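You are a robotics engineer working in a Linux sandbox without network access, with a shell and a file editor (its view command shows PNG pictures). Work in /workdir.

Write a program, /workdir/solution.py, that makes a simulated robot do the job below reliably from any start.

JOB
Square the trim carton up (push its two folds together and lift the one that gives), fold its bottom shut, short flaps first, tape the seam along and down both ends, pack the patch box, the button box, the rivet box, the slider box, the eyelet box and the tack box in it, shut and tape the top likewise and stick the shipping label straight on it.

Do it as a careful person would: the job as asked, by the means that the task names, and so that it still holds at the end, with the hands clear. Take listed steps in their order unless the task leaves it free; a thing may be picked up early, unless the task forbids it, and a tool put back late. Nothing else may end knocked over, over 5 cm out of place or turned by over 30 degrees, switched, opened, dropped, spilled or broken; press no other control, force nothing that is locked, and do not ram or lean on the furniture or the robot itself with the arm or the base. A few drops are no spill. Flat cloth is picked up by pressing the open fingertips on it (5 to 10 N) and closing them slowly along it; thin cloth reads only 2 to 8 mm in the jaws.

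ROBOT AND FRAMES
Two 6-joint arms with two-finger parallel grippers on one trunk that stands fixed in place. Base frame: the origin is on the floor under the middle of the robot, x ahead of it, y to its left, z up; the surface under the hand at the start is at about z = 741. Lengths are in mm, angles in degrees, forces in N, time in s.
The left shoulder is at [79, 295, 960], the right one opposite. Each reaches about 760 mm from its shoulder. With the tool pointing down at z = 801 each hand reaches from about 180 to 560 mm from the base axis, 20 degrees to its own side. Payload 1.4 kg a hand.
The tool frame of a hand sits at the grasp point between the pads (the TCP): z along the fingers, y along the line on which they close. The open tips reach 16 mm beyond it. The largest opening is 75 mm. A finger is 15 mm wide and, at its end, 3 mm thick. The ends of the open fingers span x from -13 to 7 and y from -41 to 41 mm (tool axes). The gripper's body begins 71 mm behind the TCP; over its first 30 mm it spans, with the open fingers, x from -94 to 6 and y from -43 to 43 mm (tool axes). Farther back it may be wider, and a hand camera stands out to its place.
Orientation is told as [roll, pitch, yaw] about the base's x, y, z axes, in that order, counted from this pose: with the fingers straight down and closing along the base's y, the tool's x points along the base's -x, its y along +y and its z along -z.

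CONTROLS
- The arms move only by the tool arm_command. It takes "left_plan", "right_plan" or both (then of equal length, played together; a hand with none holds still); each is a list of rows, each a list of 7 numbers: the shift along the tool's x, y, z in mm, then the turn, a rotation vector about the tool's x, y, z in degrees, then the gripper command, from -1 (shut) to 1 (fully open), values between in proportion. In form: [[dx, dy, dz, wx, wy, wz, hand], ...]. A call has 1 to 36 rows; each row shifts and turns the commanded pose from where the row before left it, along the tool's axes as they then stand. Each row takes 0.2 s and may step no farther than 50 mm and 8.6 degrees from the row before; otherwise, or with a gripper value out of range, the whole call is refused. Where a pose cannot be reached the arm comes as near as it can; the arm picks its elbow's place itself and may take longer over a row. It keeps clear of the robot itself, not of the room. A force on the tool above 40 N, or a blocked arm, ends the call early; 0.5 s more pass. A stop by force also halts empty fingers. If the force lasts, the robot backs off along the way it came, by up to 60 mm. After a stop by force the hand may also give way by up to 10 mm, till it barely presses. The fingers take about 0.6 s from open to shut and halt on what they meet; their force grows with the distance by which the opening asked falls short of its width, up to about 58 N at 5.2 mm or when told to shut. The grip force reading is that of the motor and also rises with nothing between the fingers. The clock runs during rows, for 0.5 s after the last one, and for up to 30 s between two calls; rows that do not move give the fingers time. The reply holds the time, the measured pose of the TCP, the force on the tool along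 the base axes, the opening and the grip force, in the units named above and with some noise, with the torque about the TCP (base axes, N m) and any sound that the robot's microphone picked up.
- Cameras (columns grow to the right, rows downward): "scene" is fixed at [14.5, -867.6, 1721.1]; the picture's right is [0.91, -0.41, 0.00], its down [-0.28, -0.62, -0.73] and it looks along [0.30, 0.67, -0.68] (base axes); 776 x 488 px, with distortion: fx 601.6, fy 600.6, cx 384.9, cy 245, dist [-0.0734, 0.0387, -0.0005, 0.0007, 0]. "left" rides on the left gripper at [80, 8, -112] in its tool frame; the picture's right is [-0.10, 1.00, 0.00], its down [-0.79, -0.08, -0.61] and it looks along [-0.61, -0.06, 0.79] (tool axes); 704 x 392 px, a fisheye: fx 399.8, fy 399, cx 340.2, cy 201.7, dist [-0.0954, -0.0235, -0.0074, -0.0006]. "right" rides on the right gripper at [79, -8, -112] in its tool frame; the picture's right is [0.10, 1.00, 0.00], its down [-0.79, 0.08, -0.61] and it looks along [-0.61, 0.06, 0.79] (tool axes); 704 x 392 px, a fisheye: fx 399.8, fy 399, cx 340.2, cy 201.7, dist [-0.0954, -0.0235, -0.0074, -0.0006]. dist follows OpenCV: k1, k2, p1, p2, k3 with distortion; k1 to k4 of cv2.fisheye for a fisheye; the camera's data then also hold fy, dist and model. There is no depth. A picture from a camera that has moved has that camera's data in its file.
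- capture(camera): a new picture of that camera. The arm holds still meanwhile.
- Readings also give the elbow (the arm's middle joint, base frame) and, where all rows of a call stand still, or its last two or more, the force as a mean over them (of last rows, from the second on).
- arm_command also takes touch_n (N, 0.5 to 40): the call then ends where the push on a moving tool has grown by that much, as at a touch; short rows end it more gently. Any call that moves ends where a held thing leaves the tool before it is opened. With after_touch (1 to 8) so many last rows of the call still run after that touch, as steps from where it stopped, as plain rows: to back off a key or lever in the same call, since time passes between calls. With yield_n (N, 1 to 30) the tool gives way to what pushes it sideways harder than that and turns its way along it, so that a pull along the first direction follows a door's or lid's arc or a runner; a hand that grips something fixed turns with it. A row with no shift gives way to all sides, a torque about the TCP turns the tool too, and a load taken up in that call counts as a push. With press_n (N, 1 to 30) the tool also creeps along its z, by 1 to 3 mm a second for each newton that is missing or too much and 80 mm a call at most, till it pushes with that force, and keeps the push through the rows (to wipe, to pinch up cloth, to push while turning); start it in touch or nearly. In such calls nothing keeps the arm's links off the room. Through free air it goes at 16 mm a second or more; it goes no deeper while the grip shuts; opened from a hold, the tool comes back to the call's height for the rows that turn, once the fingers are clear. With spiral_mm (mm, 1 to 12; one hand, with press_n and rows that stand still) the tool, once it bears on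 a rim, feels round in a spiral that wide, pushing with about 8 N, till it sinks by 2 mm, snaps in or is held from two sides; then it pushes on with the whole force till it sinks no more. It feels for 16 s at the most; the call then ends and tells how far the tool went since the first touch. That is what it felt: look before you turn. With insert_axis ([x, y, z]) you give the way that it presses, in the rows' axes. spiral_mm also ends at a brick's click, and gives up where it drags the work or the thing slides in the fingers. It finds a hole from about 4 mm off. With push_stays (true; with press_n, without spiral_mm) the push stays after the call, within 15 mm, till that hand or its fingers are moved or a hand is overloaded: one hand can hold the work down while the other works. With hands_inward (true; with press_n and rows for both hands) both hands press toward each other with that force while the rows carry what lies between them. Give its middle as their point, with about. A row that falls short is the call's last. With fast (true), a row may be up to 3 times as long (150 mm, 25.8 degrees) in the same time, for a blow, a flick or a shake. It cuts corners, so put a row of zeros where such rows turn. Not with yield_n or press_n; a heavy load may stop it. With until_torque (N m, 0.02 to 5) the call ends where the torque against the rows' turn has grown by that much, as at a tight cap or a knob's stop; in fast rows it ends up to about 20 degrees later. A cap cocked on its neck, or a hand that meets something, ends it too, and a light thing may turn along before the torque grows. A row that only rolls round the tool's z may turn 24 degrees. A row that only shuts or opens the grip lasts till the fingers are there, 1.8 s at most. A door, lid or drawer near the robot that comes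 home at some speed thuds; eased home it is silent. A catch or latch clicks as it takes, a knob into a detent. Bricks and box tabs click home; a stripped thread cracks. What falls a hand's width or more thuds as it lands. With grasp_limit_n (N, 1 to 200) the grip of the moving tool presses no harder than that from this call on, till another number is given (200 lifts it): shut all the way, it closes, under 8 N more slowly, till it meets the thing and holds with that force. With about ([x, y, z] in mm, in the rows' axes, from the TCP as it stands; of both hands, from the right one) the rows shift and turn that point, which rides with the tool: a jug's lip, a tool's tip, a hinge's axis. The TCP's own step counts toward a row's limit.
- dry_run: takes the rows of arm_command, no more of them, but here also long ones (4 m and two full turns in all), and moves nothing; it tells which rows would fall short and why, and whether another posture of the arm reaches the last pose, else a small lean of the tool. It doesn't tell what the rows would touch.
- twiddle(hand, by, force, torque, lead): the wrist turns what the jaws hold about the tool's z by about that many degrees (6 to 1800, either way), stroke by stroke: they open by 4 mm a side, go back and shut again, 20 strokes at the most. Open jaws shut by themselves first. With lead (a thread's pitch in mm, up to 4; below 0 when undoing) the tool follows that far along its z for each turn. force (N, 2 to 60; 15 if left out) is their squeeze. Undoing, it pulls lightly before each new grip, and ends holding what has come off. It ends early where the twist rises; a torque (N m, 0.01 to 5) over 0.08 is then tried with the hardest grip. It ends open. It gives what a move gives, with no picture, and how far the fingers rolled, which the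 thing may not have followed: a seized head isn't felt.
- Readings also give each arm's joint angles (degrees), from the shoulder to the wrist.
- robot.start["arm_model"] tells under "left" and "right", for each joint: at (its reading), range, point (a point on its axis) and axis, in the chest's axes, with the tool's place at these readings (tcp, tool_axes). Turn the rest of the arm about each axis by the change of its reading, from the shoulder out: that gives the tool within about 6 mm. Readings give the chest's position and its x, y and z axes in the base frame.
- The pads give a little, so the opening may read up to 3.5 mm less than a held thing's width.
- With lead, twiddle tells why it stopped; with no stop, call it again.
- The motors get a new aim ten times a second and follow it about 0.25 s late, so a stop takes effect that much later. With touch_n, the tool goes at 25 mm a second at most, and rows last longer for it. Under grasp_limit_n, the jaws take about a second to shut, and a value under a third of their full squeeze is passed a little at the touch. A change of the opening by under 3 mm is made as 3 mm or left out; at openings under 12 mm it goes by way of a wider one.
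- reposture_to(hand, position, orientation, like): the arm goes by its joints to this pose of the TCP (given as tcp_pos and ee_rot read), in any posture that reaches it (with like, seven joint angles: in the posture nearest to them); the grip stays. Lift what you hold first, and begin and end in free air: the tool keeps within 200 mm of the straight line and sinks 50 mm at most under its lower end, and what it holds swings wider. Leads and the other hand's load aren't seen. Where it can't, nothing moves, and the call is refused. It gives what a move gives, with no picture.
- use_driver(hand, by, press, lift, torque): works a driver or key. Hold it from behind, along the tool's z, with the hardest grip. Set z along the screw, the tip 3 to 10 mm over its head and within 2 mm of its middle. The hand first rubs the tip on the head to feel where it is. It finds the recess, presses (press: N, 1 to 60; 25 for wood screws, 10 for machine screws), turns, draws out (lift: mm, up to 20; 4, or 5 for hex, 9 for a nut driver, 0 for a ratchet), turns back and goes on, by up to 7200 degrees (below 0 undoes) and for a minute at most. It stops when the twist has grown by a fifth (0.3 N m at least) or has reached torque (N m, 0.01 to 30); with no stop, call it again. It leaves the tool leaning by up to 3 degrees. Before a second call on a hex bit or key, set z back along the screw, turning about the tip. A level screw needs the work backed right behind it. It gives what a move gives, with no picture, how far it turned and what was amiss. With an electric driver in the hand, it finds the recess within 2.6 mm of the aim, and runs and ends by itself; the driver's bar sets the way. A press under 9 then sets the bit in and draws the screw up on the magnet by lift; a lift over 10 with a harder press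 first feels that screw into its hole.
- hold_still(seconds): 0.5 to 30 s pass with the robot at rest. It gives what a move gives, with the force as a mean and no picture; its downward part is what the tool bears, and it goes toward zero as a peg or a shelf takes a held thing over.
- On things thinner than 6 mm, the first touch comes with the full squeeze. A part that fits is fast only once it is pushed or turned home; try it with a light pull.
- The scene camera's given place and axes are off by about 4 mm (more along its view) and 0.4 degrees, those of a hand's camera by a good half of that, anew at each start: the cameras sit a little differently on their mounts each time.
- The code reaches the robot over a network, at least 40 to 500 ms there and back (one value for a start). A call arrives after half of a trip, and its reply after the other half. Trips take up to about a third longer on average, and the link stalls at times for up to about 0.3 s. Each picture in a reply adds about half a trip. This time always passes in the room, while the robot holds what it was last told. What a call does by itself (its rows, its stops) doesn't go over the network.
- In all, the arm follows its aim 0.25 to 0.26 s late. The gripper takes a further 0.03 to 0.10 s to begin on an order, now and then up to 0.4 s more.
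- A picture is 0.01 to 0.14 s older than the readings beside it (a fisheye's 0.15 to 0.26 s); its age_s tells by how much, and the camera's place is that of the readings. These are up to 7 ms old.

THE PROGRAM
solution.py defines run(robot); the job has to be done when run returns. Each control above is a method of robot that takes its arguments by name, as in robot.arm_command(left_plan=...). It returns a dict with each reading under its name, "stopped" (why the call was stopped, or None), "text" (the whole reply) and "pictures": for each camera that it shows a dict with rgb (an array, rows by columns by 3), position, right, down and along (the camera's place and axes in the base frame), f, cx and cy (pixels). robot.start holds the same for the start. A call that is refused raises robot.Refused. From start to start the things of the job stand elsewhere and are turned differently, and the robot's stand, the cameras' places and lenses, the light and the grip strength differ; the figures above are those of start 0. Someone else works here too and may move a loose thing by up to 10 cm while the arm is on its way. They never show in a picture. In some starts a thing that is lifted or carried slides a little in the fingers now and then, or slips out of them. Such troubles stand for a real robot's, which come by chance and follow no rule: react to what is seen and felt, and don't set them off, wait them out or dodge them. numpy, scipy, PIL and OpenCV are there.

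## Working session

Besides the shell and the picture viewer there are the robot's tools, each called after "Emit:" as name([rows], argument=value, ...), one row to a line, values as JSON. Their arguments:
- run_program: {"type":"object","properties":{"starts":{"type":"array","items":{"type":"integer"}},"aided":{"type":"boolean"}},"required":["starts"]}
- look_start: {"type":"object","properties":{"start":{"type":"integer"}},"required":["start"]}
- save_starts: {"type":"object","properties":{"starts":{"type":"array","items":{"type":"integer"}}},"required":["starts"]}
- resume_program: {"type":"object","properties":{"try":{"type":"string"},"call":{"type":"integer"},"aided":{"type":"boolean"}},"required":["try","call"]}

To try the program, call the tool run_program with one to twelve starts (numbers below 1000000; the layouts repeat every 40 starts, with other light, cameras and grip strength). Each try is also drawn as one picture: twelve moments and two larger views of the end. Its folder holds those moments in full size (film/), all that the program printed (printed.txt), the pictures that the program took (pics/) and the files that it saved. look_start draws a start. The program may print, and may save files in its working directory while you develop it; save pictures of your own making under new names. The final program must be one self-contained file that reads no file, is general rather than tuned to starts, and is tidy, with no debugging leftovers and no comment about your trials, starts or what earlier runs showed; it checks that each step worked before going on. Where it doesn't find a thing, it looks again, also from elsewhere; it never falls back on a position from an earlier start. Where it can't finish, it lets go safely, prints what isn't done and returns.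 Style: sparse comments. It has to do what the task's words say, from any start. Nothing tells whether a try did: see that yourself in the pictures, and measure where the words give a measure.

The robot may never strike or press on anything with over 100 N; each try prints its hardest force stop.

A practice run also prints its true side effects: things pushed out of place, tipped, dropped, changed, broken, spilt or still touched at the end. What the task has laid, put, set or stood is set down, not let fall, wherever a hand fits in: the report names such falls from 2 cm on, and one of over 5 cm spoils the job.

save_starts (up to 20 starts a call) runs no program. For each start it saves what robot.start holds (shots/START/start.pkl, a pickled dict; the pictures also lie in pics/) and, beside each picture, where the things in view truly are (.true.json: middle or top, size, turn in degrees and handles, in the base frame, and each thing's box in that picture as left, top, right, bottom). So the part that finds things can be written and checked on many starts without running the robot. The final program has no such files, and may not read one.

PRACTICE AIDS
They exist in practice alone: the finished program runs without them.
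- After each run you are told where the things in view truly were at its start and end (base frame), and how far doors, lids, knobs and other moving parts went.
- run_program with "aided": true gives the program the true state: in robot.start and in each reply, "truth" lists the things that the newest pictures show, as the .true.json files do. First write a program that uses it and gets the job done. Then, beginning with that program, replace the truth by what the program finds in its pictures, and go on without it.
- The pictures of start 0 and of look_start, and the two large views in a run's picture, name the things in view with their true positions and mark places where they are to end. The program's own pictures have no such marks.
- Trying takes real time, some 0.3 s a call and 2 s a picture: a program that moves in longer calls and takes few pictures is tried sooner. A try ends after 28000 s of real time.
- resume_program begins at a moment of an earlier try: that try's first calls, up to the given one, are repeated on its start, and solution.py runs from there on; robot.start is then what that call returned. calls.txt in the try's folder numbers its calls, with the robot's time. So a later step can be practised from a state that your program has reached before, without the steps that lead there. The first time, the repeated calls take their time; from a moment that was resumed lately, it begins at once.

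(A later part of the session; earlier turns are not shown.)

View /workdir/runs/114_start32/film.png

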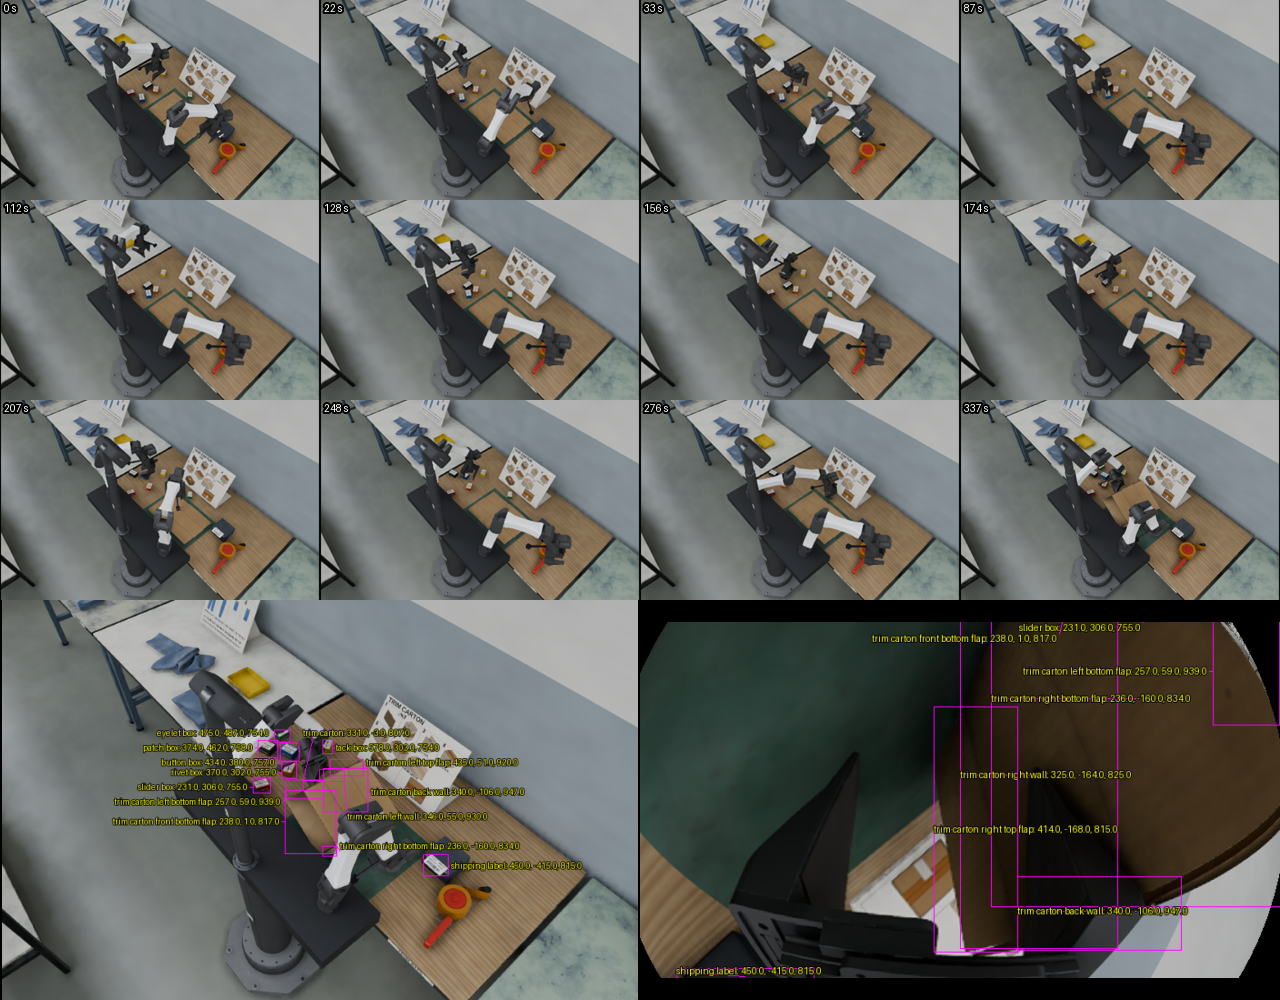

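```bash
cd /workdir && head -c 600 solution.py && echo && wc -l src/*.py solution.py && cat sm.sh lg.sh t1.py
```

```text
import itertools
import math
import re
from contextlib import contextmanager, suppress
from functools import partial

import cv2
import numpy as np
from scipy.optimize import least_squares
from scipy.spatial.distance import cdist
from scipy.spatial.transform import Rotation as Rot

R_DOWN = np.diag([-1.0, 1.0, -1.0])
EX, EY, EZ = np.eye(3)
SIDES = ("left", "right")
OTHER = {"left": "right", "right": "left"}
SIGN = {"left": 1, "right": -1}
TABLE = 741.0
OPEN, SHUT = 1.0, -1.0


class Failed(Exception):
    pass


class HeldBack(Failed):
    pass


def cos(deg):
    return math.cos(math.radians(
   199 src/a_math.py
   332 src/b_arms.py
   112 src/b_shapes.py
    69 src/c_calib.py
   480 src/d_see.py
   209 src/e_grips.py
   401 src/f_job.py
   171 src/g_tape.py
   286 src/h_boxes.py
    86 src/i_label.py
    41 src/z_run.py
  2575 solution.py
  4961 total
#!/bin/bash
# sm.sh run [starts]: trouble lines
for d in runs/$1_start${2:-*}; do echo "-- ${d#runs/}: $(grep '^== ' $d/log.txt | tail -1 | cut -c1-60)"; grep -E "STOP|FAILED|SHORT|KEY|TROUBLE|CRASH|nudge (left|right)" $d/log.txt | grep -v "heard snap$" | grep -v "heard rip, snap$" | sed 's/; the commanded pose.*//; s/(the readings are.*//; s/:[0-9]*>/>/g' | cut -c1-${W:-150} | head -${N:-12}; done
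#!/bin/bash
# lg.sh run start from-regex [to-regex]
sed -n "/$3/,/${4:-zzzz}/p" /workdir/runs/$1_start$2/log.txt | sed 's/ fl 0,0,0,0|0,0,0,0//' | cut -c1-${W:-150}
def run(robot):
    job = mkjob(robot)
    if play(job, 0): inspect(job)
```

Emit:
save_starts(starts=[30,31,32,33,34,35,36,37,38,39])

```text
shots/30: start.pkl, pics/000_scene.true.json, pics/000_right.true.json, pics/000_left.true.json
shots/31: start.pkl, pics/000_scene.true.json, pics/000_right.true.json, pics/000_left.true.json
shots/32: start.pkl, pics/000_scene.true.json, pics/000_right.true.json, pics/000_left.true.json
shots/33: start.pkl, pics/000_scene.true.json, pics/000_right.true.json, pics/000_left.true.json
shots/34: start.pkl, pics/000_scene.true.json, pics/000_right.true.json, pics/000_left.true.json
shots/35: start.pkl, pics/000_scene.true.json, pics/000_right.true.json, pics/000_left.true.json
shots/36: start.pkl, pics/000_scene.true.json, pics/000_right.true.json, pics/000_left.true.json
shots/37: start.pkl, pics/000_scene.true.json, pics/000_right.true.json, pics/000_left.true.json
shots/38: start.pkl, pics/000_scene.true.json, pics/000_right.true.json, pics/000_left.true.json
shots/39: start.pkl, pics/000_scene.true.json, pics/000_right.true.json, pics/000_left.true.json
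```

Emit:
run_program(starts=[30,32,38,36,39], aided=true)

```text
start 30: the program ran to its end; ended at 1579 s after 812 calls; force stops 0; side effects: none; picture: runs/116_start30/film.png
truly, at the start (base frame, mm): trim carton middle [416.0, -107.0, 743.0], turned -70.0 degrees; patch box middle [690.0, -46.0, 758.0], turned -79.0 degrees; trim carton inside top [374.0, -122.0, 829.0], turned -70.0 degrees; button box middle [390.0, 143.0, 757.0], turned -90.0 degrees; rivet box middle [477.0, 295.0, 755.0], turned 166.0 degrees; slider box middle [369.0, 308.0, 755.0], turned -66.0 degrees; eyelet box middle [656.0, 125.0, 754.0], turned 133.0 degrees; tack box middle [568.0, 176.0, 754.0], turned 164.0 degrees; shipping label middle [685.0, -409.0, 815.0], turned -102.0 degrees; trim carton left bottom flap middle [319.0, -104.0, 750.0], turned to 0.0 degrees (shut 90.0, open 0.0); trim carton front bottom flap middle [328.0, -138.0, 743.0], turned to 0.0 degrees (shut 90.0, open 0.0); trim carton left wall middle [404.0, -74.0, 750.0], turned to 2.0 degrees (shut 90.0, open 0.0); trim carton back bottom flap middle [385.0, -298.0, 753.0], turned to 0.0 degrees (shut 90.0, open 0.0); trim carton left top flap middle [489.0, -43.0, 750.0], turned to 0.0 degrees (shut 90.0, open 0.0); trim carton front top flap middle [504.0, -75.0, 743.0], turned to 0.0 degrees (shut 90.0, open 0.0); trim carton back wall middle [473.0, -267.0, 753.0], turned to 178.0 degrees (shut 90.0, open 0.0)
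truly, at the end (base frame, mm): trim carton middle [509.0, -13.0, 793.0], turned -102.0 degrees; shipping label middle [375.0, 15.0, 846.0], turned -14.0 degrees; trim carton right top flap middle [405.0, -75.0, 835.0], turned to 96.4 degrees (shut 90.0, open 0.0); trim carton back top flap middle [380.0, 8.0, 844.0], turned to 90.3 degrees (shut 90.0, open 0.0); trim carton left top flap middle [441.0, 79.0, 837.0], turned to 94.8 degrees (shut 90.0, open 0.0); trim carton right wall middle [397.0, -117.0, 793.0], turned to 87.7 degrees (shut 90.0, open 0.0); trim carton back wall middle [337.0, 17.0, 793.0], turned to 92.3 degrees (shut 90.0, open 0.0); trim carton front top flap middle [466.0, -4.0, 844.0], turned to 90.3 degrees (shut 90.0, open 0.0); trim carton left wall middle [448.0, 121.0, 793.0], turned to 87.7 degrees (shut 90.0, open 0.0); trim carton front bottom flap middle [466.0, -4.0, 743.0], turned to 90.0 degrees (shut 90.0, open 0.0)
truly, parts that move: trim carton left bottom flap turns from 90 (shut) to 0 (open) degrees: 0 at the start, 0 to 163.1 on the way, 90.6 at the end; trim carton front bottom flap turns from 90 (shut) to 0 (open) degrees: 0 at the start, -2 to 90.4 on the way, 90 at the end; trim carton left wall turns from 90 (shut) to 0 (open) degrees: 2 at the start, 2 to 135 on the way, 87.7 at the end; trim carton back bottom flap turns from 90 (shut) to 0 (open) degrees: 0 at the start, -6.1 to 90.4 on the way, 90 at the end; trim carton left top flap turns from 90 (shut) to 0 (open) degrees: 0 at the start, 0 to 163.5 on the way, 94.8 at the end; trim carton front top flap turns from 90 (shut) to 0 (open) degrees: 0 at the start, 0 to 90.4 on the way, 90.3 at the end; trim carton back wall turns from 90 (shut) to 0 (open) degrees: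 178 at the start, 45 to 178 on the way, 92.3 at the end; trim carton back top flap turns from 90 (shut) to 0 (open) degrees: 0 at the start, -0.4 to 90.5 on the way, 90.3 at the end

start 32: the program ran to its end; ended at 288 s after 143 calls; force stops 0; side effects: tc carton is still touched; tc carton left is still touched; tc carton right is still touched; picture: runs/116_start32/film.png
truly, at the start (base frame, mm): trim carton middle [375.0, -25.0, 743.0], turned -90.0 degrees; patch box middle [381.0, 275.0, 758.0], turned -178.0 degrees; trim carton inside top [330.0, -25.0, 829.0], turned -90.0 degrees; button box middle [265.0, 204.0, 757.0], turned -118.0 degrees; rivet box middle [404.0, 197.0, 755.0], turned 41.0 degrees; slider box middle [231.0, 306.0, 755.0], turned 162.0 degrees; eyelet box middle [576.0, -22.0, 755.0], turned 44.0 degrees; tack box middle [578.0, 303.0, 754.0], turned -145.0 degrees; shipping label middle [450.0, -415.0, 815.0], turned -90.0 degrees; red tape gun middle [379.0, -553.0, 769.0], turned 5.0 degrees; trim carton left wall middle [375.0, 10.0, 750.0], turned to 2.0 degrees (shut 90.0, open 0.0); trim carton left bottom flap middle [285.0, 10.0, 750.0], turned to 0.0 degrees (shut 90.0, open 0.0); trim carton right bottom flap middle [285.0, -230.0, 746.0], turned to -0.0 degrees (shut 90.0, open 0.0); label feeder middle [511.0, -415.0, 777.0], turned -90.0 degrees; trim carton left top flap middle [465.0, 10.0, 750.0], turned to 0.0 degrees (shut 90.0, open 0.0); trim carton right wall middle [375.0, -230.0, 746.0], turned to 2.0 degrees (shut 90.0, open 0.0)
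truly, at the end (base frame, mm): trim carton middle [351.0, 40.0, 798.0], turned -96.0 degrees; patch box middle [374.0, 463.0, 758.0], turned -75.0 degrees; button box middle [433.0, 383.0, 757.0], turned 105.0 degrees; rivet box middle [371.0, 302.0, 755.0], turned 30.0 degrees; slider box middle [231.0, 306.0, 755.0], turned 162.0 degrees; eyelet box middle [313.0, 377.0, 754.0], turned 29.0 degrees; tack box middle [578.0, 303.0, 754.0], turned -145.0 degrees; shipping label middle [450.0, -415.0, 815.0], turned -90.0 degrees; trim carton right wall middle [334.0, -132.0, 799.0], turned to 68.5 degrees (shut 90.0, open 0.0); trim carton left wall middle [355.0, 82.0, 912.0], turned to 68.5 degrees (shut 90.0, open 0.0); trim carton right bottom flap middle [245.0, -123.0, 798.0], turned to -0.0 degrees (shut 90.0, open 0.0); trim carton right top flap middle [424.0, -141.0, 799.0], turned to -0.1 degrees (shut 90.0, open 0.0); trim carton left bottom flap middle [266.0, 91.0, 912.0], turned to -0.0 degrees (shut 90.0, open 0.0); trim carton left top flap middle [445.0, 73.0, 912.0], turned to -0.0 degrees (shut 90.0, open 0.0); trim carton front bottom flap middle [258.0, 49.0, 798.0], turned to 0.0 degrees (shut 90.0, open 0.0); trim carton front top flap middle [445.0, 30.0, 798.0], turned to 0.1 degrees (shut 90.0, open 0.0)
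truly, parts that move: trim carton left wall turns from 90 (shut) to 0 (open) degrees: 2 at the start, 2 to 68.5 on the way, 68.5 at the end; trim carton left bottom flap turns from 90 (shut) to 0 (open) degrees: 0 at the start, 0 to 0 on the way, -0 at the end; trim carton right bottom flap turns from 90 (shut) to 0 (open) degrees: -0 at the start, -0 to -0 on the way, -0 at the end; trim carton left top flap turns from 90 (shut) to 0 (open) degrees: 0 at the start, 0 to 0 on the way, -0 at the end; trim carton right wall turns from 90 (shut) to 0 (open) degrees: 2 at the start, 2 to 68.5 on the way, 68.5 at the end; trim carton back wall turns from 90 (shut) to 0 (open) degrees: 178 at the start, 111.5 to 178 on the way, 111.5 at the end; trim carton front bottom flap turns from 90 (shut) to 0 (open) degrees: 0 at the start, 0 to 0 on the way, 0 at the end; trim carton back bottom flap turns from 90 (shut) to 0 (open) degrees: 0 at the start, 0 to 0 on the way, -0 at the end

start 38: the program ran to its end; ended at 1463 s after 706 calls; force stops 0; side effects: none; picture: runs/116_start38/film.png
truly, at the start (base frame, mm): trim carton middle [428.0, -52.0, 743.0], turned -85.0 degrees; patch box middle [608.0, 251.0, 758.0], turned 55.0 degrees; trim carton inside top [384.0, -55.0, 829.0], turned -85.0 degrees; button box middle [392.0, 337.0, 757.0], turned 98.0 degrees; rivet box middle [429.0, 249.0, 755.0], turned -20.0 degrees; slider box middle [561.0, 341.0, 755.0], turned 18.0 degrees; eyelet box middle [557.0, 160.0, 754.0], turned -162.0 degrees; tack box middle [330.0, 223.0, 754.0], turned 133.0 degrees; shipping label middle [552.0, -402.0, 815.0], turned -91.0 degrees; trim carton left bottom flap middle [336.0, -24.0, 750.0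], turned to 0.0 degrees (shut 90.0, open 0.0); trim carton front bottom flap middle [335.0, -59.0, 743.0], turned to 0.0 degrees (shut 90.0, open 0.0); trim carton left wall middle [426.0, -17.0, 750.0], turned to 2.0 degrees (shut 90.0, open 0.0); trim carton back bottom flap middle [348.0, -229.0, 753.0], turned to 0.0 degrees (shut 90.0, open 0.0); trim carton back wall middle [442.0, -221.0, 753.0], turned to 178.0 degrees (shut 90.0, open 0.0); trim carton left top flap middle [515.0, -10.0, 750.0], turned to 0.0 degrees (shut 90.0, open 0.0); trim carton front top flap middle [522.0, -45.0, 743.0], turned to 0.0 degrees (shut 90.0, open 0.0)
truly, at the end (base frame, mm): trim carton middle [503.0, -17.0, 793.0], turned -105.0 degrees; shipping label middle [373.0, 17.0, 847.0], turned -15.0 degrees; trim carton right top flap middle [396.0, -73.0, 836.0], turned to 95.6 degrees (shut 90.0, open 0.0); trim carton back top flap middle [375.0, 11.0, 844.0], turned to 90.3 degrees (shut 90.0, open 0.0); trim carton left top flap middle [440.0, 79.0, 837.0], turned to 94.4 degrees (shut 90.0, open 0.0); trim carton right wall middle [386.0, -114.0, 793.0], turned to 87.7 degrees (shut 90.0, open 0.0); trim carton back wall middle [333.0, 23.0, 793.0], turned to 92.3 degrees (shut 90.0, open 0.0); trim carton front top flap middle [461.0, -5.0, 844.0], turned to 90.3 degrees (shut 90.0, open 0.0); trim carton left wall middle [450.0, 121.0, 793.0], turned to 87.7 degrees (shut 90.0, open 0.0); trim carton left bottom flap middle [440.0, 79.0, 747.0], turned to 90.7 degrees (shut 90.0, open 0.0); trim carton front bottom flap middle [461.0, -5.0, 743.0], turned to 90.0 degrees (shut 90.0, open 0.0)
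truly, parts that move: trim carton left bottom flap turns from 90 (shut) to 0 (open) degrees: 0 at the start, 0 to 161.5 on the way, 90.7 at the end; trim carton front bottom flap turns from 90 (shut) to 0 (open) degrees: 0 at the start, -1.1 to 90.4 on the way, 90 at the end; trim carton left wall turns from 90 (shut) to 0 (open) degrees: 2 at the start, 2 to 135 on the way, 87.7 at the end; trim carton back bottom flap turns from 90 (shut) to 0 (open) degrees: 0 at the start, -1.2 to 90.5 on the way, 90 at the end; trim carton back wall turns from 90 (shut) to 0 (open) degrees: 178 at the start, 45 to 178 on the way, 92.3 at the end; trim carton left top flap turns from 90 (shut) to 0 (open) degrees: 0 at the start, 0 to 161.9 on the way, 94.4 at the end; trim carton front top flap turns from 90 (shut) to 0 (open) degrees: 0 at the start, 0 to 90.4 on the way, 90.3 at the end; trim carton back top flap turns from 90 (shut) to 0 (open) degrees: 0 at the start, -1.6 to 90.4 on the way, 90.3 at the end

start 36: the program ran to its end; ended at 1517 s after 768 calls; force stops 1, the hardest at 49 N; side effects: tc carton back is still touched; picture: runs/116_start36/film.png
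truly, at the start (base frame, mm): trim carton middle [417.0, -2.0, 743.0], turned -94.0 degrees; patch box middle [571.0, 327.0, 758.0], turned -22.0 degrees; trim carton inside top [373.0, 0.0, 829.0], turned -94.0 degrees; button box middle [335.0, 276.0, 757.0], turned 30.0 degrees; rivet box middle [438.0, 410.0, 755.0], turned -169.0 degrees; slider box middle [428.0, 262.0, 755.0], turned -82.0 degrees; eyelet box middle [672.0, -25.0, 754.0], turned -79.0 degrees; tack box middle [538.0, 243.0, 754.0], turned -81.0 degrees; shipping label middle [578.0, -360.0, 815.0], turned -88.0 degrees; trim carton front bottom flap middle [324.0, 3.0, 743.0], turned to 0.0 degrees (shut 90.0, open 0.0); trim carton left bottom flap middle [330.0, 38.0, 750.0], turned to 0.0 degrees (shut 90.0, open 0.0); trim carton back bottom flap middle [313.0, -166.0, 753.0], turned to 0.0 degrees (shut 90.0, open 0.0); trim carton left wall middle [419.0, 33.0, 750.0], turned to 2.0 degrees (shut 90.0, open 0.0); trim carton right bottom flap middle [315.0, -201.0, 746.0], turned to -0.0 degrees (shut 90.0, open 0.0); trim carton back wall middle [407.0, -172.0, 753.0], turned to 178.0 degrees (shut 90.0, open 0.0); trim carton right wall middle [404.0, -207.0, 746.0], turned to 2.0 degrees (shut 90.0, open 0.0)
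truly, at the end (base frame, mm): trim carton middle [346.0, 272.0, 797.0], turned -94.0 degrees; trim carton inside top [262.0, 277.0, 747.0], turned -94.0 degrees; shipping label middle [578.0, -360.0, 815.0], turned -88.0 degrees; trim carton front top flap middle [300.0, 274.0, 845.0], turned to 90.1 degrees (shut 90.0, open 0.0); trim carton back top flap middle [212.0, 273.0, 839.0], turned to 90.1 degrees (shut 90.0, open 0.0); trim carton left top flap middle [263.0, 352.0, 836.0], turned to 93.6 degrees (shut 90.0, open 0.0); trim carton right top flap middle [250.0, 195.0, 833.0], turned to 96.8 degrees (shut 90.0, open 0.0); trim carton left wall middle [267.0, 395.0, 792.0], turned to 87.7 degrees (shut 90.0, open 0.0); trim carton back wall middle [172.0, 276.0, 786.0], turned to 92.3 degrees (shut 90.0, open 0.0); trim carton right wall middle [251.0, 152.0, 791.0], turned to 87.7 degrees (shut 90.0, open 0.0)
truly, parts that move: trim carton front bottom flap turns from 90 (shut) to 0 (open) degrees: 0 at the start, -1.6 to 90.5 on the way, 90.2 at the end; trim carton left bottom flap turns from 90 (shut) to 0 (open) degrees: 0 at the start, 0 to 166.4 on the way, 89.9 at the end; trim carton back bottom flap turns from 90 (shut) to 0 (open) degrees: 0 at the start, -2.6 to 90.4 on the way, 89.9 at the end; trim carton left wall turns from 90 (shut) to 0 (open) degrees: 2 at the start, 2 to 135 on the way, 87.7 at the end; trim carton right bottom flap turns from 90 (shut) to 0 (open) degrees: -0 at the start, -0 to 159.7 on the way, 89.9 at the end; trim carton back wall turns from 90 (shut) to 0 (open) degrees: 178 at the start, 45 to 178 on the way, 92.3 at the end; trim carton right wall turns from 90 (shut) to 0 (open) degrees: 2 at the start, 2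 to 135 on the way, 87.7 at the end; trim carton front top flap turns from 90 (shut) to 0 (open) degrees: 0 at the start, -1.7 to 90.4 on the way, 90.1 at the end

start 39: the program ran to its end; ended at 2081 s after 894 calls; force stops 0; side effects: none; picture: runs/116_start39/film.png
truly, at the start (base frame, mm): trim carton middle [255.0, -91.0, 743.0], turned -88.0 degrees; patch box middle [512.0, 267.0, 758.0], turned 82.0 degrees; trim carton inside top [210.0, -92.0, 829.0], turned -88.0 degrees; button box middle [392.0, 184.0, 757.0], turned 165.0 degrees; rivet box middle [283.0, 253.0, 755.0], turned -18.0 degrees; slider box middle [418.0, 277.0, 755.0], turned 45.0 degrees; eyelet box middle [535.0, 26.0, 754.0], turned -47.0 degrees; tack box middle [497.0, 112.0, 754.0], turned -152.0 degrees; shipping label middle [517.0, -452.0, 815.0], turned -97.0 degrees; trim carton front top flap middle [349.0, -88.0, 743.0], turned to 0.0 degrees (shut 90.0, open 0.0); trim carton left wall middle [254.0, -56.0, 750.0], turned to 2.0 degrees (shut 90.0, open 0.0); trim carton left top flap middle [344.0, -53.0, 750.0], turned to 0.0 degrees (shut 90.0, open 0.0); trim carton back wall middle [259.0, -261.0, 753.0], turned to 178.0 degrees (shut 90.0, open 0.0); trim carton back top flap middle [353.0, -258.0, 753.0], turned to 0.0 degrees (shut 90.0, open 0.0); trim carton front bottom flap middle [161.0, -93.0, 743.0], turned to 0.0 degrees (shut 90.0, open 0.0); trim carton left bottom flap middle [164.0, -58.0, 750.0], turned to 0.0 degrees (shut 90.0, open 0.0)
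truly, at the end (base frame, mm): trim carton middle [505.0, -14.0, 793.0], turned -105.0 degrees; shipping label middle [380.0, 19.0, 846.0], turned -15.0 degrees; trim carton right top flap middle [398.0, -71.0, 836.0], turned to 96.1 degrees (shut 90.0, open 0.0); trim carton back top flap middle [377.0, 13.0, 844.0], turned to 90.3 degrees (shut 90.0, open 0.0); trim carton left top flap middle [442.0, 81.0, 836.0], turned to 96.1 degrees (shut 90.0, open 0.0); trim carton right wall middle [389.0, -113.0, 793.0], turned to 87.7 degrees (shut 90.0, open 0.0); trim carton back wall middle [335.0, 24.0, 793.0], turned to 92.3 degrees (shut 90.0, open 0.0); trim carton front top flap middle [463.0, -3.0, 844.0], turned to 90.3 degrees (shut 90.0, open 0.0); trim carton left wall middle [451.0, 123.0, 793.0], turned to 87.7 degrees (shut 90.0, open 0.0); trim carton left bottom flap middle [442.0, 81.0, 748.0], turned to 91.7 degrees (shut 90.0, open 0.0); trim carton front bottom flap middle [463.0, -3.0, 743.0], turned to 90.0 degrees (shut 90.0, open 0.0)
truly, parts that move: trim carton front top flap turns from 90 (shut) to 0 (open) degrees: 0 at the start, 0 to 90.4 on the way, 90.3 at the end; trim carton left wall turns from 90 (shut) to 0 (open) degrees: 2 at the start, 2 to 135 on the way, 87.7 at the end; trim carton left top flap turns from 90 (shut) to 0 (open) degrees: 0 at the start, 0 to 162.4 on the way, 96.1 at the end; trim carton back wall turns from 90 (shut) to 0 (open) degrees: 178 at the start, 45 to 178 on the way, 92.3 at the end; trim carton back top flap turns from 90 (shut) to 0 (open) degrees: 0 at the start, -0.9 to 90.4 on the way, 90.3 at the end; trim carton front bottom flap turns from 90 (shut) to 0 (open) degrees: 0 at the start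, -0.5 to 90.5 on the way, 90 at the end; trim carton left bottom flap turns from 90 (shut) to 0 (open) degrees: 0 at the start, 0 to 161.1 on the way, 91.7 at the end; trim carton right top flap turns from 90 (shut) to 0 (open) degrees: -0 at the start, -0 to 158.2 on the way, 96.1 at the end
```

```bash
cd /workdir && cat src/h_boxes.py src/z_run.py
```

```text
    # ------------------------------------------------------------ the boxes

    def mind_boxes(self, but=None):
        self.arms.room["boxes"] = [box for name, box in self.boxes.items() if name != but]

    def look_for_box(self, name, views=()):
        """A box that left the fingers over the open carton and is nowhere on the table has fallen in."""
        room, is_open = self.arms.room, self.carton and self.carton.end[2] > 0.5
        others = room["leaflet"] + room["feeder"] + [(centre, R, half + 35) for centre, R, half in room["gun"]]
        others += [self.carton.body(), *self.carton.panels()] if is_open else []

        def find(pictures):
            box = find_box(pictures, name, self.table, others, self.boxes.values(), tipped=not views)
            return box or self.lost_over_carton and len(pictures) > len(SEARCH)

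        self.boxes.pop(name, None)
        self.mind_boxes()
        box = self.look_for(name, find, "left", views)
        note("%s found" % name, found=box)
        if isinstance(box, tuple):
            self.boxes[name] = box
        self.lost_over_carton = False
        self.mind_boxes()

    def see_box(self, s, name, guess, others=()):
        """Takes over where a box lies, from close by, and also some others if they show well."""
        view = self.arms.picture(s)
        box = fit_box(view, name, guess)
        note(name, keep=("box", [view], name, guess), found=box)
        if box is None:
            raise Failed("the %s is not where it was" % name)
        self.boxes[name] = on_table(box)
        for other in others:
            if showing([view], self.boxes[other][0], faces(box)):
                seen = fit_box(view, other, self.boxes[other], 0.45)
                if seen and (seen[2] == self.boxes[other][2]).all():
                    self.boxes[other] = on_table(seen)
                note(other, found=self.boxes[other])
        return box

    def grasp(self, s, name, how):
        """Shuts a hand on a box; returns the box's pose in the hand."""
        arms, box, self.handled = self.arms, self.boxes[name], name
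        self.mind_boxes()
        self.park(OTHER[s])
        arms.travel(grip=OPEN, still=2, **{s: back(box_grip(box, *how), 85)})
        for others, ahead in ((self.neighbours([name]), 30), ((), 0)):
            guess, box = box, self.see_box(s, name, box, others)
            self.mind_boxes(name)
            pose = box_grip(box, *how)
            with arms.supposing(OPEN, "table"):
                room = arms.ease(s, [pose, back(pose, 30)])
            if room < 0 or (box[2] != guess[2]).any() or norm((box[0] - guess[0]) @ pose[1] / (2, 1, 3)) > 10 + ahead / 2:
                self.handled = None
                raise Failed("the %s lies otherwise than planned for" % name)
            arms.reach(s, back(pose, ahead), 3 if ahead else 1, 15 + ahead / 6)
        arms.jaws(s, SHUT, grasp_limit_n=14)
        width = arms.jaws(s, SHUT)
        if not -5 < width - 2 * box[2][how[0]] < 3 + abs(how[3]) / 3:
            raise Failed("the %s is not in the fingers" % name)
        centre, R = in_hand(arms.pose(s), box[0], box[1])
        arms.holds[s], self.taken_at[s] = width - abs(how[3]) / 3, pose
        note("grasped %s %s w %.1f" % (name, how, width))
        return centre * V(1, 0, 1), R

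    def pick(self, s, name, how):
        arms, held, half = self.arms, self.grasp(s, name, how), self.boxes[name][2]
        arms.load[s] = np.array([[*held[0] + held[1] @ ((half - 14) * V(i, j, -1)), 16] for i in (1, -1) for j in (1, -1)])
        arms.go(step=20, **{s: arms.first_in_reach(s, raised(arms.cmd[s], 50), back(raised(arms.cmd[s], 30), 25), back(arms.cmd[s], 60))})
        return held

    def leave_box(self, s, name, goal):
        arms = self.arms
        arms.release(s)
        arms.jaws(s, OPEN)
        arms.go(**{s: [back(arms.cmd[s], 70)] * 3})
        self.see_box(s, name, goal)
        self.mind_boxes()
        self.handled = None

    def packing_grip(self, box):
        return self.arms.easiest("left", [(how, approach(box_grip(box, *how))) for how in ((1, 1, 0, 0, -10), (1, -1, 0, 0, -10))])

    def free_grips(self, box):
        """The hands and grips that have room around a box, the surest first."""
        grips = [(axis, flip, lean, twist, end * np.sign(lean) * (box[2][1 - axis] - 12)) for end in (0, 1) for twist in (0, 15, -15, 30, -30)
                 for lean in (0, 15, 25, 35, 42, 50, -15, -28)[end:] for axis in (1, 0) for flip in (1, -1) if axis or not twist or box[2][0] < 30]
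        grips.sort(key=lambda how: 2 * (how[0] == 0 and box[2][0] > 30) + (not 0 <= how[2] < 45))
        return ((s, how) for s in SIDES for how in grips if self.arms.ease(s, approach(box_grip(box, *how)), 5) > 6)

    def has_room(self, box):
        room = self.arms.room
        return self.table.holds(footprint([box])) and distance(footprint([box]), room["boxes"] + room["carton"] + room["leaflet"]) > 8

    def rolling_grip(self, box):
        """The room, and the best hand and grip, for rolling a box that has tipped over back onto a broad side."""
        options = [(-99, None)]
        for s, flip, lean in itertools.product(SIDES, (1, -1), (40, 50, 30)):
            way, goal = box_roll(box, flip, lean)
            if self.has_room(goal):
                options.append((self.arms.ease(s, [back(way[0], 85), *way, back(way[-1], 70)], 0), (s, flip, lean)))
        return max(options, key=lambda option: option[0])

    def next_grip(self, box):
        return self.rolling_grip(box) if is_tipped(box) else self.packing_grip(box)

    def lay_flat(self, name, s, flip, lean):
        self.grasp(s, name, (0, flip, lean, 0))
        way, goal = box_roll(self.boxes[name], flip, lean)
        self.arms.go(step=10, **{s: way[1:]})
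        self.leave_box(s, name, goal)

    def plan_nudge(self, box):
        """The hand, way, slant and length of a push that brings a box toward where it can be gripped; or None."""
        arms, pushes = self.arms, []
        for way in (rz(angle) @ box[1][:, 0] for angle in range(0, 360, 90)):
            clear = itertools.takewhile(lambda far, way=way: self.has_room(shifted(box, way * far)), range(30, 211, 20))
            with arms.supposing(OPEN):
                pushes += itertools.islice(((far, way) for far in clear if any(self.free_grips(shifted(box, way * (far - 10))))), 1)
        slants = [slanted(lean, spin) for lean in (0, 20, -20, 35, -35, 48, -48, 60, -60) for spin in range(0, 360, 15)]
        for depth, (far, way), s in itertools.product((14, 6, 0), sorted(pushes, key=lambda push: push[0] - 15 * push[1][1]), SIDES):
            far = min(far, 60 if depth else 30)
            options = ((R, box_nudge(box, way, R) + box_nudge(box, way, R, far + 9)) for R in slants if depth_behind(way, R) > depth)
            with arms.supposing(SHUT):
                room, R = arms.easiest(s, options, 12)
            if room > 6:
                note("nudge %s %s depth %.0f from %s by %s room %.0f" % (s, I(R[:, 2] * 100), depth_behind(way, R), box[0][:2], I(way * far), room))
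                return s, way, R, far
        return None

    def nudge(self, name):
        """Pushes a box that no hand can grip; tells whether there is room for that."""
        arms, guess = self.arms, self.boxes[name]
        self.mind_boxes(name)
        plan = self.plan_nudge(guess)
        if not plan:
            return False
        (s, way, R, far), self.handled = plan, name
        self.mind_boxes()
        self.park(OTHER[s])
        arms.travel(grip=SHUT, still=4, **{s: box_nudge(guess, way, R)[2]})
        box = self.see_box(s, name, guess)
        if norm((box[0] - guess[0])[:2]) < 15 and (box[2] == guess[2]).all():
            start, end = box_nudge(box, way, R), box_nudge(box, way, R, far + 9)
            arms.reach(s, start[1], 2)
            arms.reach(s, start[0], 2, step=8)
            if depth_behind(way, R) > 6:
                for part in np.linspace(0, far + 9, 4)[1:]:
                    arms.reach(s, box_nudge(box, way, R, part)[0], step=8)
            else:
                arms.go(step=6, **{s: [arms.bend(s, pose, way * pull - EZ * 3, TIP) for pose, pull in ((start[0], 0), (end[0], 1))]})
            arms.go(step=12, **{s: end[1:] + end[2:] * 2})
            self.see_box(s, name, shifted(box, way * far))
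        self.mind_boxes()
        self.handled = None
        return True

    def intrusion(self, spot):
        """How far a spot lies inside the area that the work on the carton takes."""
        return max(0, np.interp(spot[0], (520, 660), (self.work_edge, 190)) - spot[1])

    def plan_shift(self, name):
        """The hand, grip and goal that move a box out of the work area and to where it can be packed, as far as may be; or None."""
        arms, box = self.arms, self.boxes[name]
        self.mind_boxes(name)
        others = np.array([b[0][:2] for b in arms.room["boxes"]] + [(0, 0)])
        grid = [V(x, y) for x in range(270, 641, 20) for y in range(100, 561, 20) if x > self.table.near + 45 and y < self.table.left - 28]

        def elbow_room(spot):
            return np.linalg.norm(others - spot, axis=1).min()

        def merit(spot):
            far = norm(spot - V(60, 300))
            return min(elbow_room(spot), 100) - abs(far - 370) / 6 - max(far - 485, 0) - abs(spot[1] - 380) / 20

        def options(s, how, spot):
            goals = (box_at(box, spot, yaw) for yaw in range(0, 360, 15))
            goals = [goal for goal in goals if apart([goal], arms.room["boxes"]) > 12 and self.has_room(goal)]
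            rooms = [arms.ease(s, approach(box_grip(goal, *how), 70), 7) for goal in goals]
            return [(min(room, self.next_grip(goal)[0]), (s, how, goal)) for room, goal in zip(rooms, goals) if room > 8]

        grid = sorted((p for p in grid if norm(p - box[0][:2]) > 30 and elbow_room(p) > 60), key=merit, reverse=True)
        grips = list(itertools.islice(self.free_grips(box), 5))
        if grips and grips[0][0] == "left":
            depths = [0, *range(20, int(self.intrusion(box[0])) - 29, 20)]
            tiers = [[p for p in grid if depth - 20 < self.intrusion(p) <= depth] for depth in depths]
        else:
            tiers = [[p for p in grid if norm(p - V(60, -300)) < 660]]
        for spots in tiers:
            plans = []
            for (s, how), spot in itertools.product(grips, spots[:40]):
                plans += options(s, how, spot) if s == grips[0][0] else []
                if any(room > 8 for room, _ in plans):
                    break
            if plans:
                return best(plans)
        return None

    def shift_one(self, names):
        """Moves the first of these boxes that can be moved; tells whether there was one."""
        for name in names:
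            with self.arms.supposing(OPEN):
                plan = self.plan_shift(name)
            if plan:
                s, how, goal = plan
                note("shift %s %s %s from %s to %s" % (name, s, how, self.boxes[name][0][:2], goal[0][:2]))
                pose = holding(self.pick(s, name, how), *goal[:2])
                self.arms.travel(**{s: raised(pose, 50)})
                self.arms.reach(s, raised(pose, -2), step=20)
                self.leave_box(s, name, goal)
                return True
        return False

    def neighbours(self, names):
        return [other for other, box in self.boxes.items() if other not in names
                and min(norm(box[0] - self.boxes[name][0]) for name in names) < 150]

    def free(self, names):
        """Moves one of these boxes, or else one that is in their way; tells whether it could."""
        return self.shift_one(names) or any(map(self.nudge, names)) or self.shift_one(self.neighbours(names))

    def clear_work_area(self, move, depth):
        for _ in range(14):
            names = sorted((name for name, box in self.boxes.items() if self.intrusion(box[0]) > depth), key=lambda name: self.boxes[name][0][0])
            if not names or not move(names):
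                break
        self.mind_boxes()

    def make_room(self):
        self.work_edge = max(300, self.squaring_place("boxes").centre[1] + 380)
        self.clear_work_area(self.shift_one, 5)
        self.centre_flat_carton()
        self.clear_work_area(self.free, 45)
        self.clear_work_area(self.shift_one, 5)

    def pack(self, name):
        self.settle((392, 35), -15, 16, 5)
        self.work_edge = 240
        for _ in range(8):
            if name not in self.boxes:
                return
            self.mind_boxes(name)
            with self.arms.supposing(OPEN):
                room, how = self.next_grip(self.boxes[name])
            if room < 6:
                if not self.free([name]):
                    break
            elif is_tipped(self.boxes[name]):
                self.lay_flat(name, *how)
            else:
                self.put_in(name, self.pick("left", name, how))
        self.handled = name
        raise Failed("the %s cannot be reached" % name)

    def put_in(self, name, held):
        arms, carton = self.arms, self.carton
        side, height, roll = SLOTS[name]
        half, out = BOXES[name] / 2, np.sign(side)
        floor = V(*carton.centre[:2], TABLE + 4)

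        def over_slot(up):
            tilt, R = turn(carton.seam, roll * out), carton.R
            R = R @ rz(180) if holding(held, floor, R)[1][:, 0] @ carton.seam < 0 else R
            return holding(held, floor + EZ * (height + up) + carton.across * side + tilt @ (carton.across * out * half[1] + EZ * half[2]), tilt @ R)

        way = [(floor + EZ * z - carton.seam * (10 + 100 * tip) + carton.across * 6,
                axes(-EZ - (carton.seam + carton.across * 0.6) * tip, carton.seam)) for z, tip in ((240, 0.25), (160, 0), (85 + height * 0.9, 0))]
        arms.travel(left=way[0])
        arms.go(left=way[1:], step=25)
        arms.reach("left", over_slot(40), 3, tolerance=2)
        arms.reach("left", over_slot(-1))
        arms.release("left")
        arms.jaws("left", opening(2 * half[1] + 7))
        arms.reach("left", back(over_slot(0), 28))
        arms.go(left=way[:0:-1], step=25)
        view = arms.picture("left")
        note("packed", self, keep=("packed", [view], name, carton))
        arms.go(left=way[0])
        if not in_carton([view], name, carton):
            raise Failed("the %s is not in the carton" % name)
        del self.boxes[name]
        self.handled = None
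        if not self.boxes:
            self.watch()



def steps(job):
    def shut(end):
        return [("fold the short %s flaps" % end, job.fold_short_flaps), ("fold the long %s flaps" % end, job.fold_long_flaps),
                ("tape the %s" % end, job.tape)]

    return [("look the table over", job.survey), ("make room for the carton", job.make_room), ("square the carton up", job.square_up),
            ("stand it bottom up", job.stand_on_its_top), ("get the tape gun ready", job.ready_gun), *shut("bottom"),
            ("turn the carton over", job.turn_over), *(("pack the %s" % name, partial(job.pack, name)) for name in BOXES), *shut("top"),
            ("put the tape gun back", job.return_gun), ("lay the label on", job.lay_label), ("press the label down", job.press_label)]


def carry_out(job, step, tries=7):
    """Returns what went wrong last, if the step did not work in the end."""
    trouble = None
    for _ in range(tries):
        try:
            if trouble:
                job.recover()
            step()
            return None
        except Exception as error:
            trouble = str(error)
            note("TROUBLE", error=error)
    return trouble


def run(robot):
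    job = Job(robot)
    todo = steps(job)
    for k, (what, step) in enumerate(todo):
        trouble = carry_out(job, step)
        if trouble:
            with suppress(Failed, robot.Refused):
                job.let_go()
                job.arms.travel(left=WATCH[0], right=WATCH[0], grip=OPEN)
            print("Could not %s: %s." % (what, trouble))
            print("Not done: %s." % ", ".join(what for what, _ in todo[k:]))
            return
    print("The carton is packed, taped and labelled.")
```

```bash
cd /workdir && N=20 W=200 ./sm.sh 116
```

```text
-- 116_start30: == 20 press the label down: call 806, t=1567 (real 49)
#36 TROUBLE the button box is not where it was make_room>clear_work_area>shift_one>pick>grasp>see_box:2005
#103 TROUBLE the patch box lies otherwise than planned for make_room>clear_work_area>shift_one>pick>grasp:2029
#115 TROUBLE the patch box is not where it was make_room>clear_work_area>shift_one>pick>grasp>see_box:2005
#141 TROUBLE the patch box is not where it was make_room>clear_work_area>shift_one>pick>grasp>see_box:2005
#164 TROUBLE the patch box lies otherwise than planned for make_room>clear_work_area>shift_one>pick>grasp:2029
-- 116_start32: == 1 make room for the carton: call 118, t=239 (real 196)
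  STOP #55 stopped in row 3 (left hand): the held thing left the tool
#55 TROUBLE a held thing slipped out of the fingers make_room>clear_work_area>shift_one>pick>go>play:394
  SHORT #127 right row 1 (row 1: the arm would meet the robot's body; short by 3.0 mm and 1.0 degrees)
#127 TROUBLE an arm was stopped square_up>open_up>squeeze>go>play:396
  SHORT #130 right row 1 (row 1: the arm would meet the robot's body; short by 11.0 mm and 3.0 degrees)
#130 TROUBLE an arm was stopped recover>let_go>go>play:396
  SHORT #133 right row 1 (row 1: the arm would meet the robot's body; short by 20.0 mm and 5.0 degrees)
#133 TROUBLE an arm was stopped recover>let_go>go>play:396
  SHORT #134 left  row 3 (row 3: joint 4 at its end (1 is at the shoulder); short by 8.0 mm and 5.0 degrees)
  SHORT #135 left  row 1 (row 1: joint 4 at its end (1 is at the shoulder); short by 4.0 mm and 4.0 degrees)
  SHORT #137 right row 1 (row 1: the arm would meet the robot's body; short by 14.0 mm and 0.0 degrees)
#137 TROUBLE an arm was stopped recover>let_go>go>play:396
  SHORT #139 right row 1 (row 1: the arm would meet the robot's body; short by 14.0 mm and 0.0 degrees)
#139 TROUBLE an arm was stopped recover>let_go>go>play:396
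  SHORT #141 right row 1 (row 1: the arm would meet the robot's body; short by 14.0 mm and 0.0 degrees)
#141 TROUBLE an arm was stopped recover>let_go>go>play:396
  SHORT #143 right row 1 (row 1: the arm would meet the robot's body; short by 13.0 mm and 0.0 degrees)
#143 TROUBLE an arm was stopped recover>let_go>go>play:396
FAILED #143 square the carton up: an arm was stopped
-- 116_start36: == 16 fold the long top flaps: call 606, t=1169 (real 66)
#83 TROUBLE the eyelet box lies otherwise than planned for make_room>clear_work_area>shift_one>pick>grasp:2029
#91 TROUBLE the eyelet box lies otherwise than planned for make_room>clear_work_area>shift_one>pick>grasp:2029
#96 nudge right 55,15,-82 depth 16 from [676.6 -22.9] by -10,49,0 room 16
  STOP #215 stopped in row 1 (right hand): the held thing left the tool
  STOP #453 stopped in row 3 (left hand): the held thing left the tool
#453 TROUBLE a held thing slipped out of the fingers pack>put_in>travel>play:394
  KEY #624 heard snap, rip
  KEY #652 heard snap, rip
#668 TROUBLE the tape does not hold along the seam and down both ends tape:1971
  KEY #694 heard snap, rip
  SHORT #709 right row 8 (row 8: the arm would meet the other arm; short by 6.0 mm and 1.0 degrees)
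  SHORT #710 right row 1 (row 1: the arm would meet the other arm; short by 6.0 mm and 1.0 degrees)
  SHORT #711 right row 1 (row 1: the arm would meet the other arm; short by 6.0 mm and 1.0 degrees)
  SHORT #712 right row 1 (row 1: the arm would meet the other arm; short by 7.0 mm and 1.0 degrees)
  SHORT #713 right row 1 (row 1: the arm would meet the other arm; short by 8.0 mm and 1.0 degrees)
  SHORT #714 right row 1 (row 1: the arm would meet the other arm; short by 7.0 mm and 1.0 degrees)
  SHORT #715 right row 1 (row 1: the arm would meet the other arm; short by 8.0 mm and 1.0 degrees)
  SHORT #716 right row 2 (row 2: the arm would meet the other arm; short by 4.0 mm and 1.0 degrees)
  STOP #733 stopped in row 6 (right hand): the force on the tool passed its limit at 49 N 
#733 TROUBLE an arm was stopped tape>put_gun>go>play:396
-- 116_start38: == 20 press the label down: call 700, t=1451 (real 54)
  KEY #601 heard rip, snap, rip
  KEY #603 heard snap, rip, snap
-- 116_start39: == 20 press the label down: call 888, t=2066 (real 45)
#66 TROUBLE the slider box is not where it was make_room>clear_work_area>shift_one>pick>grasp>see_box:2005
#346 TROUBLE the tape does not hold along the seam and down both ends tape:1971 sup 39,39,21,1
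#423 TROUBLE the tape does not hold along the seam and down both ends tape:1971 sup 39,39,30,0
```

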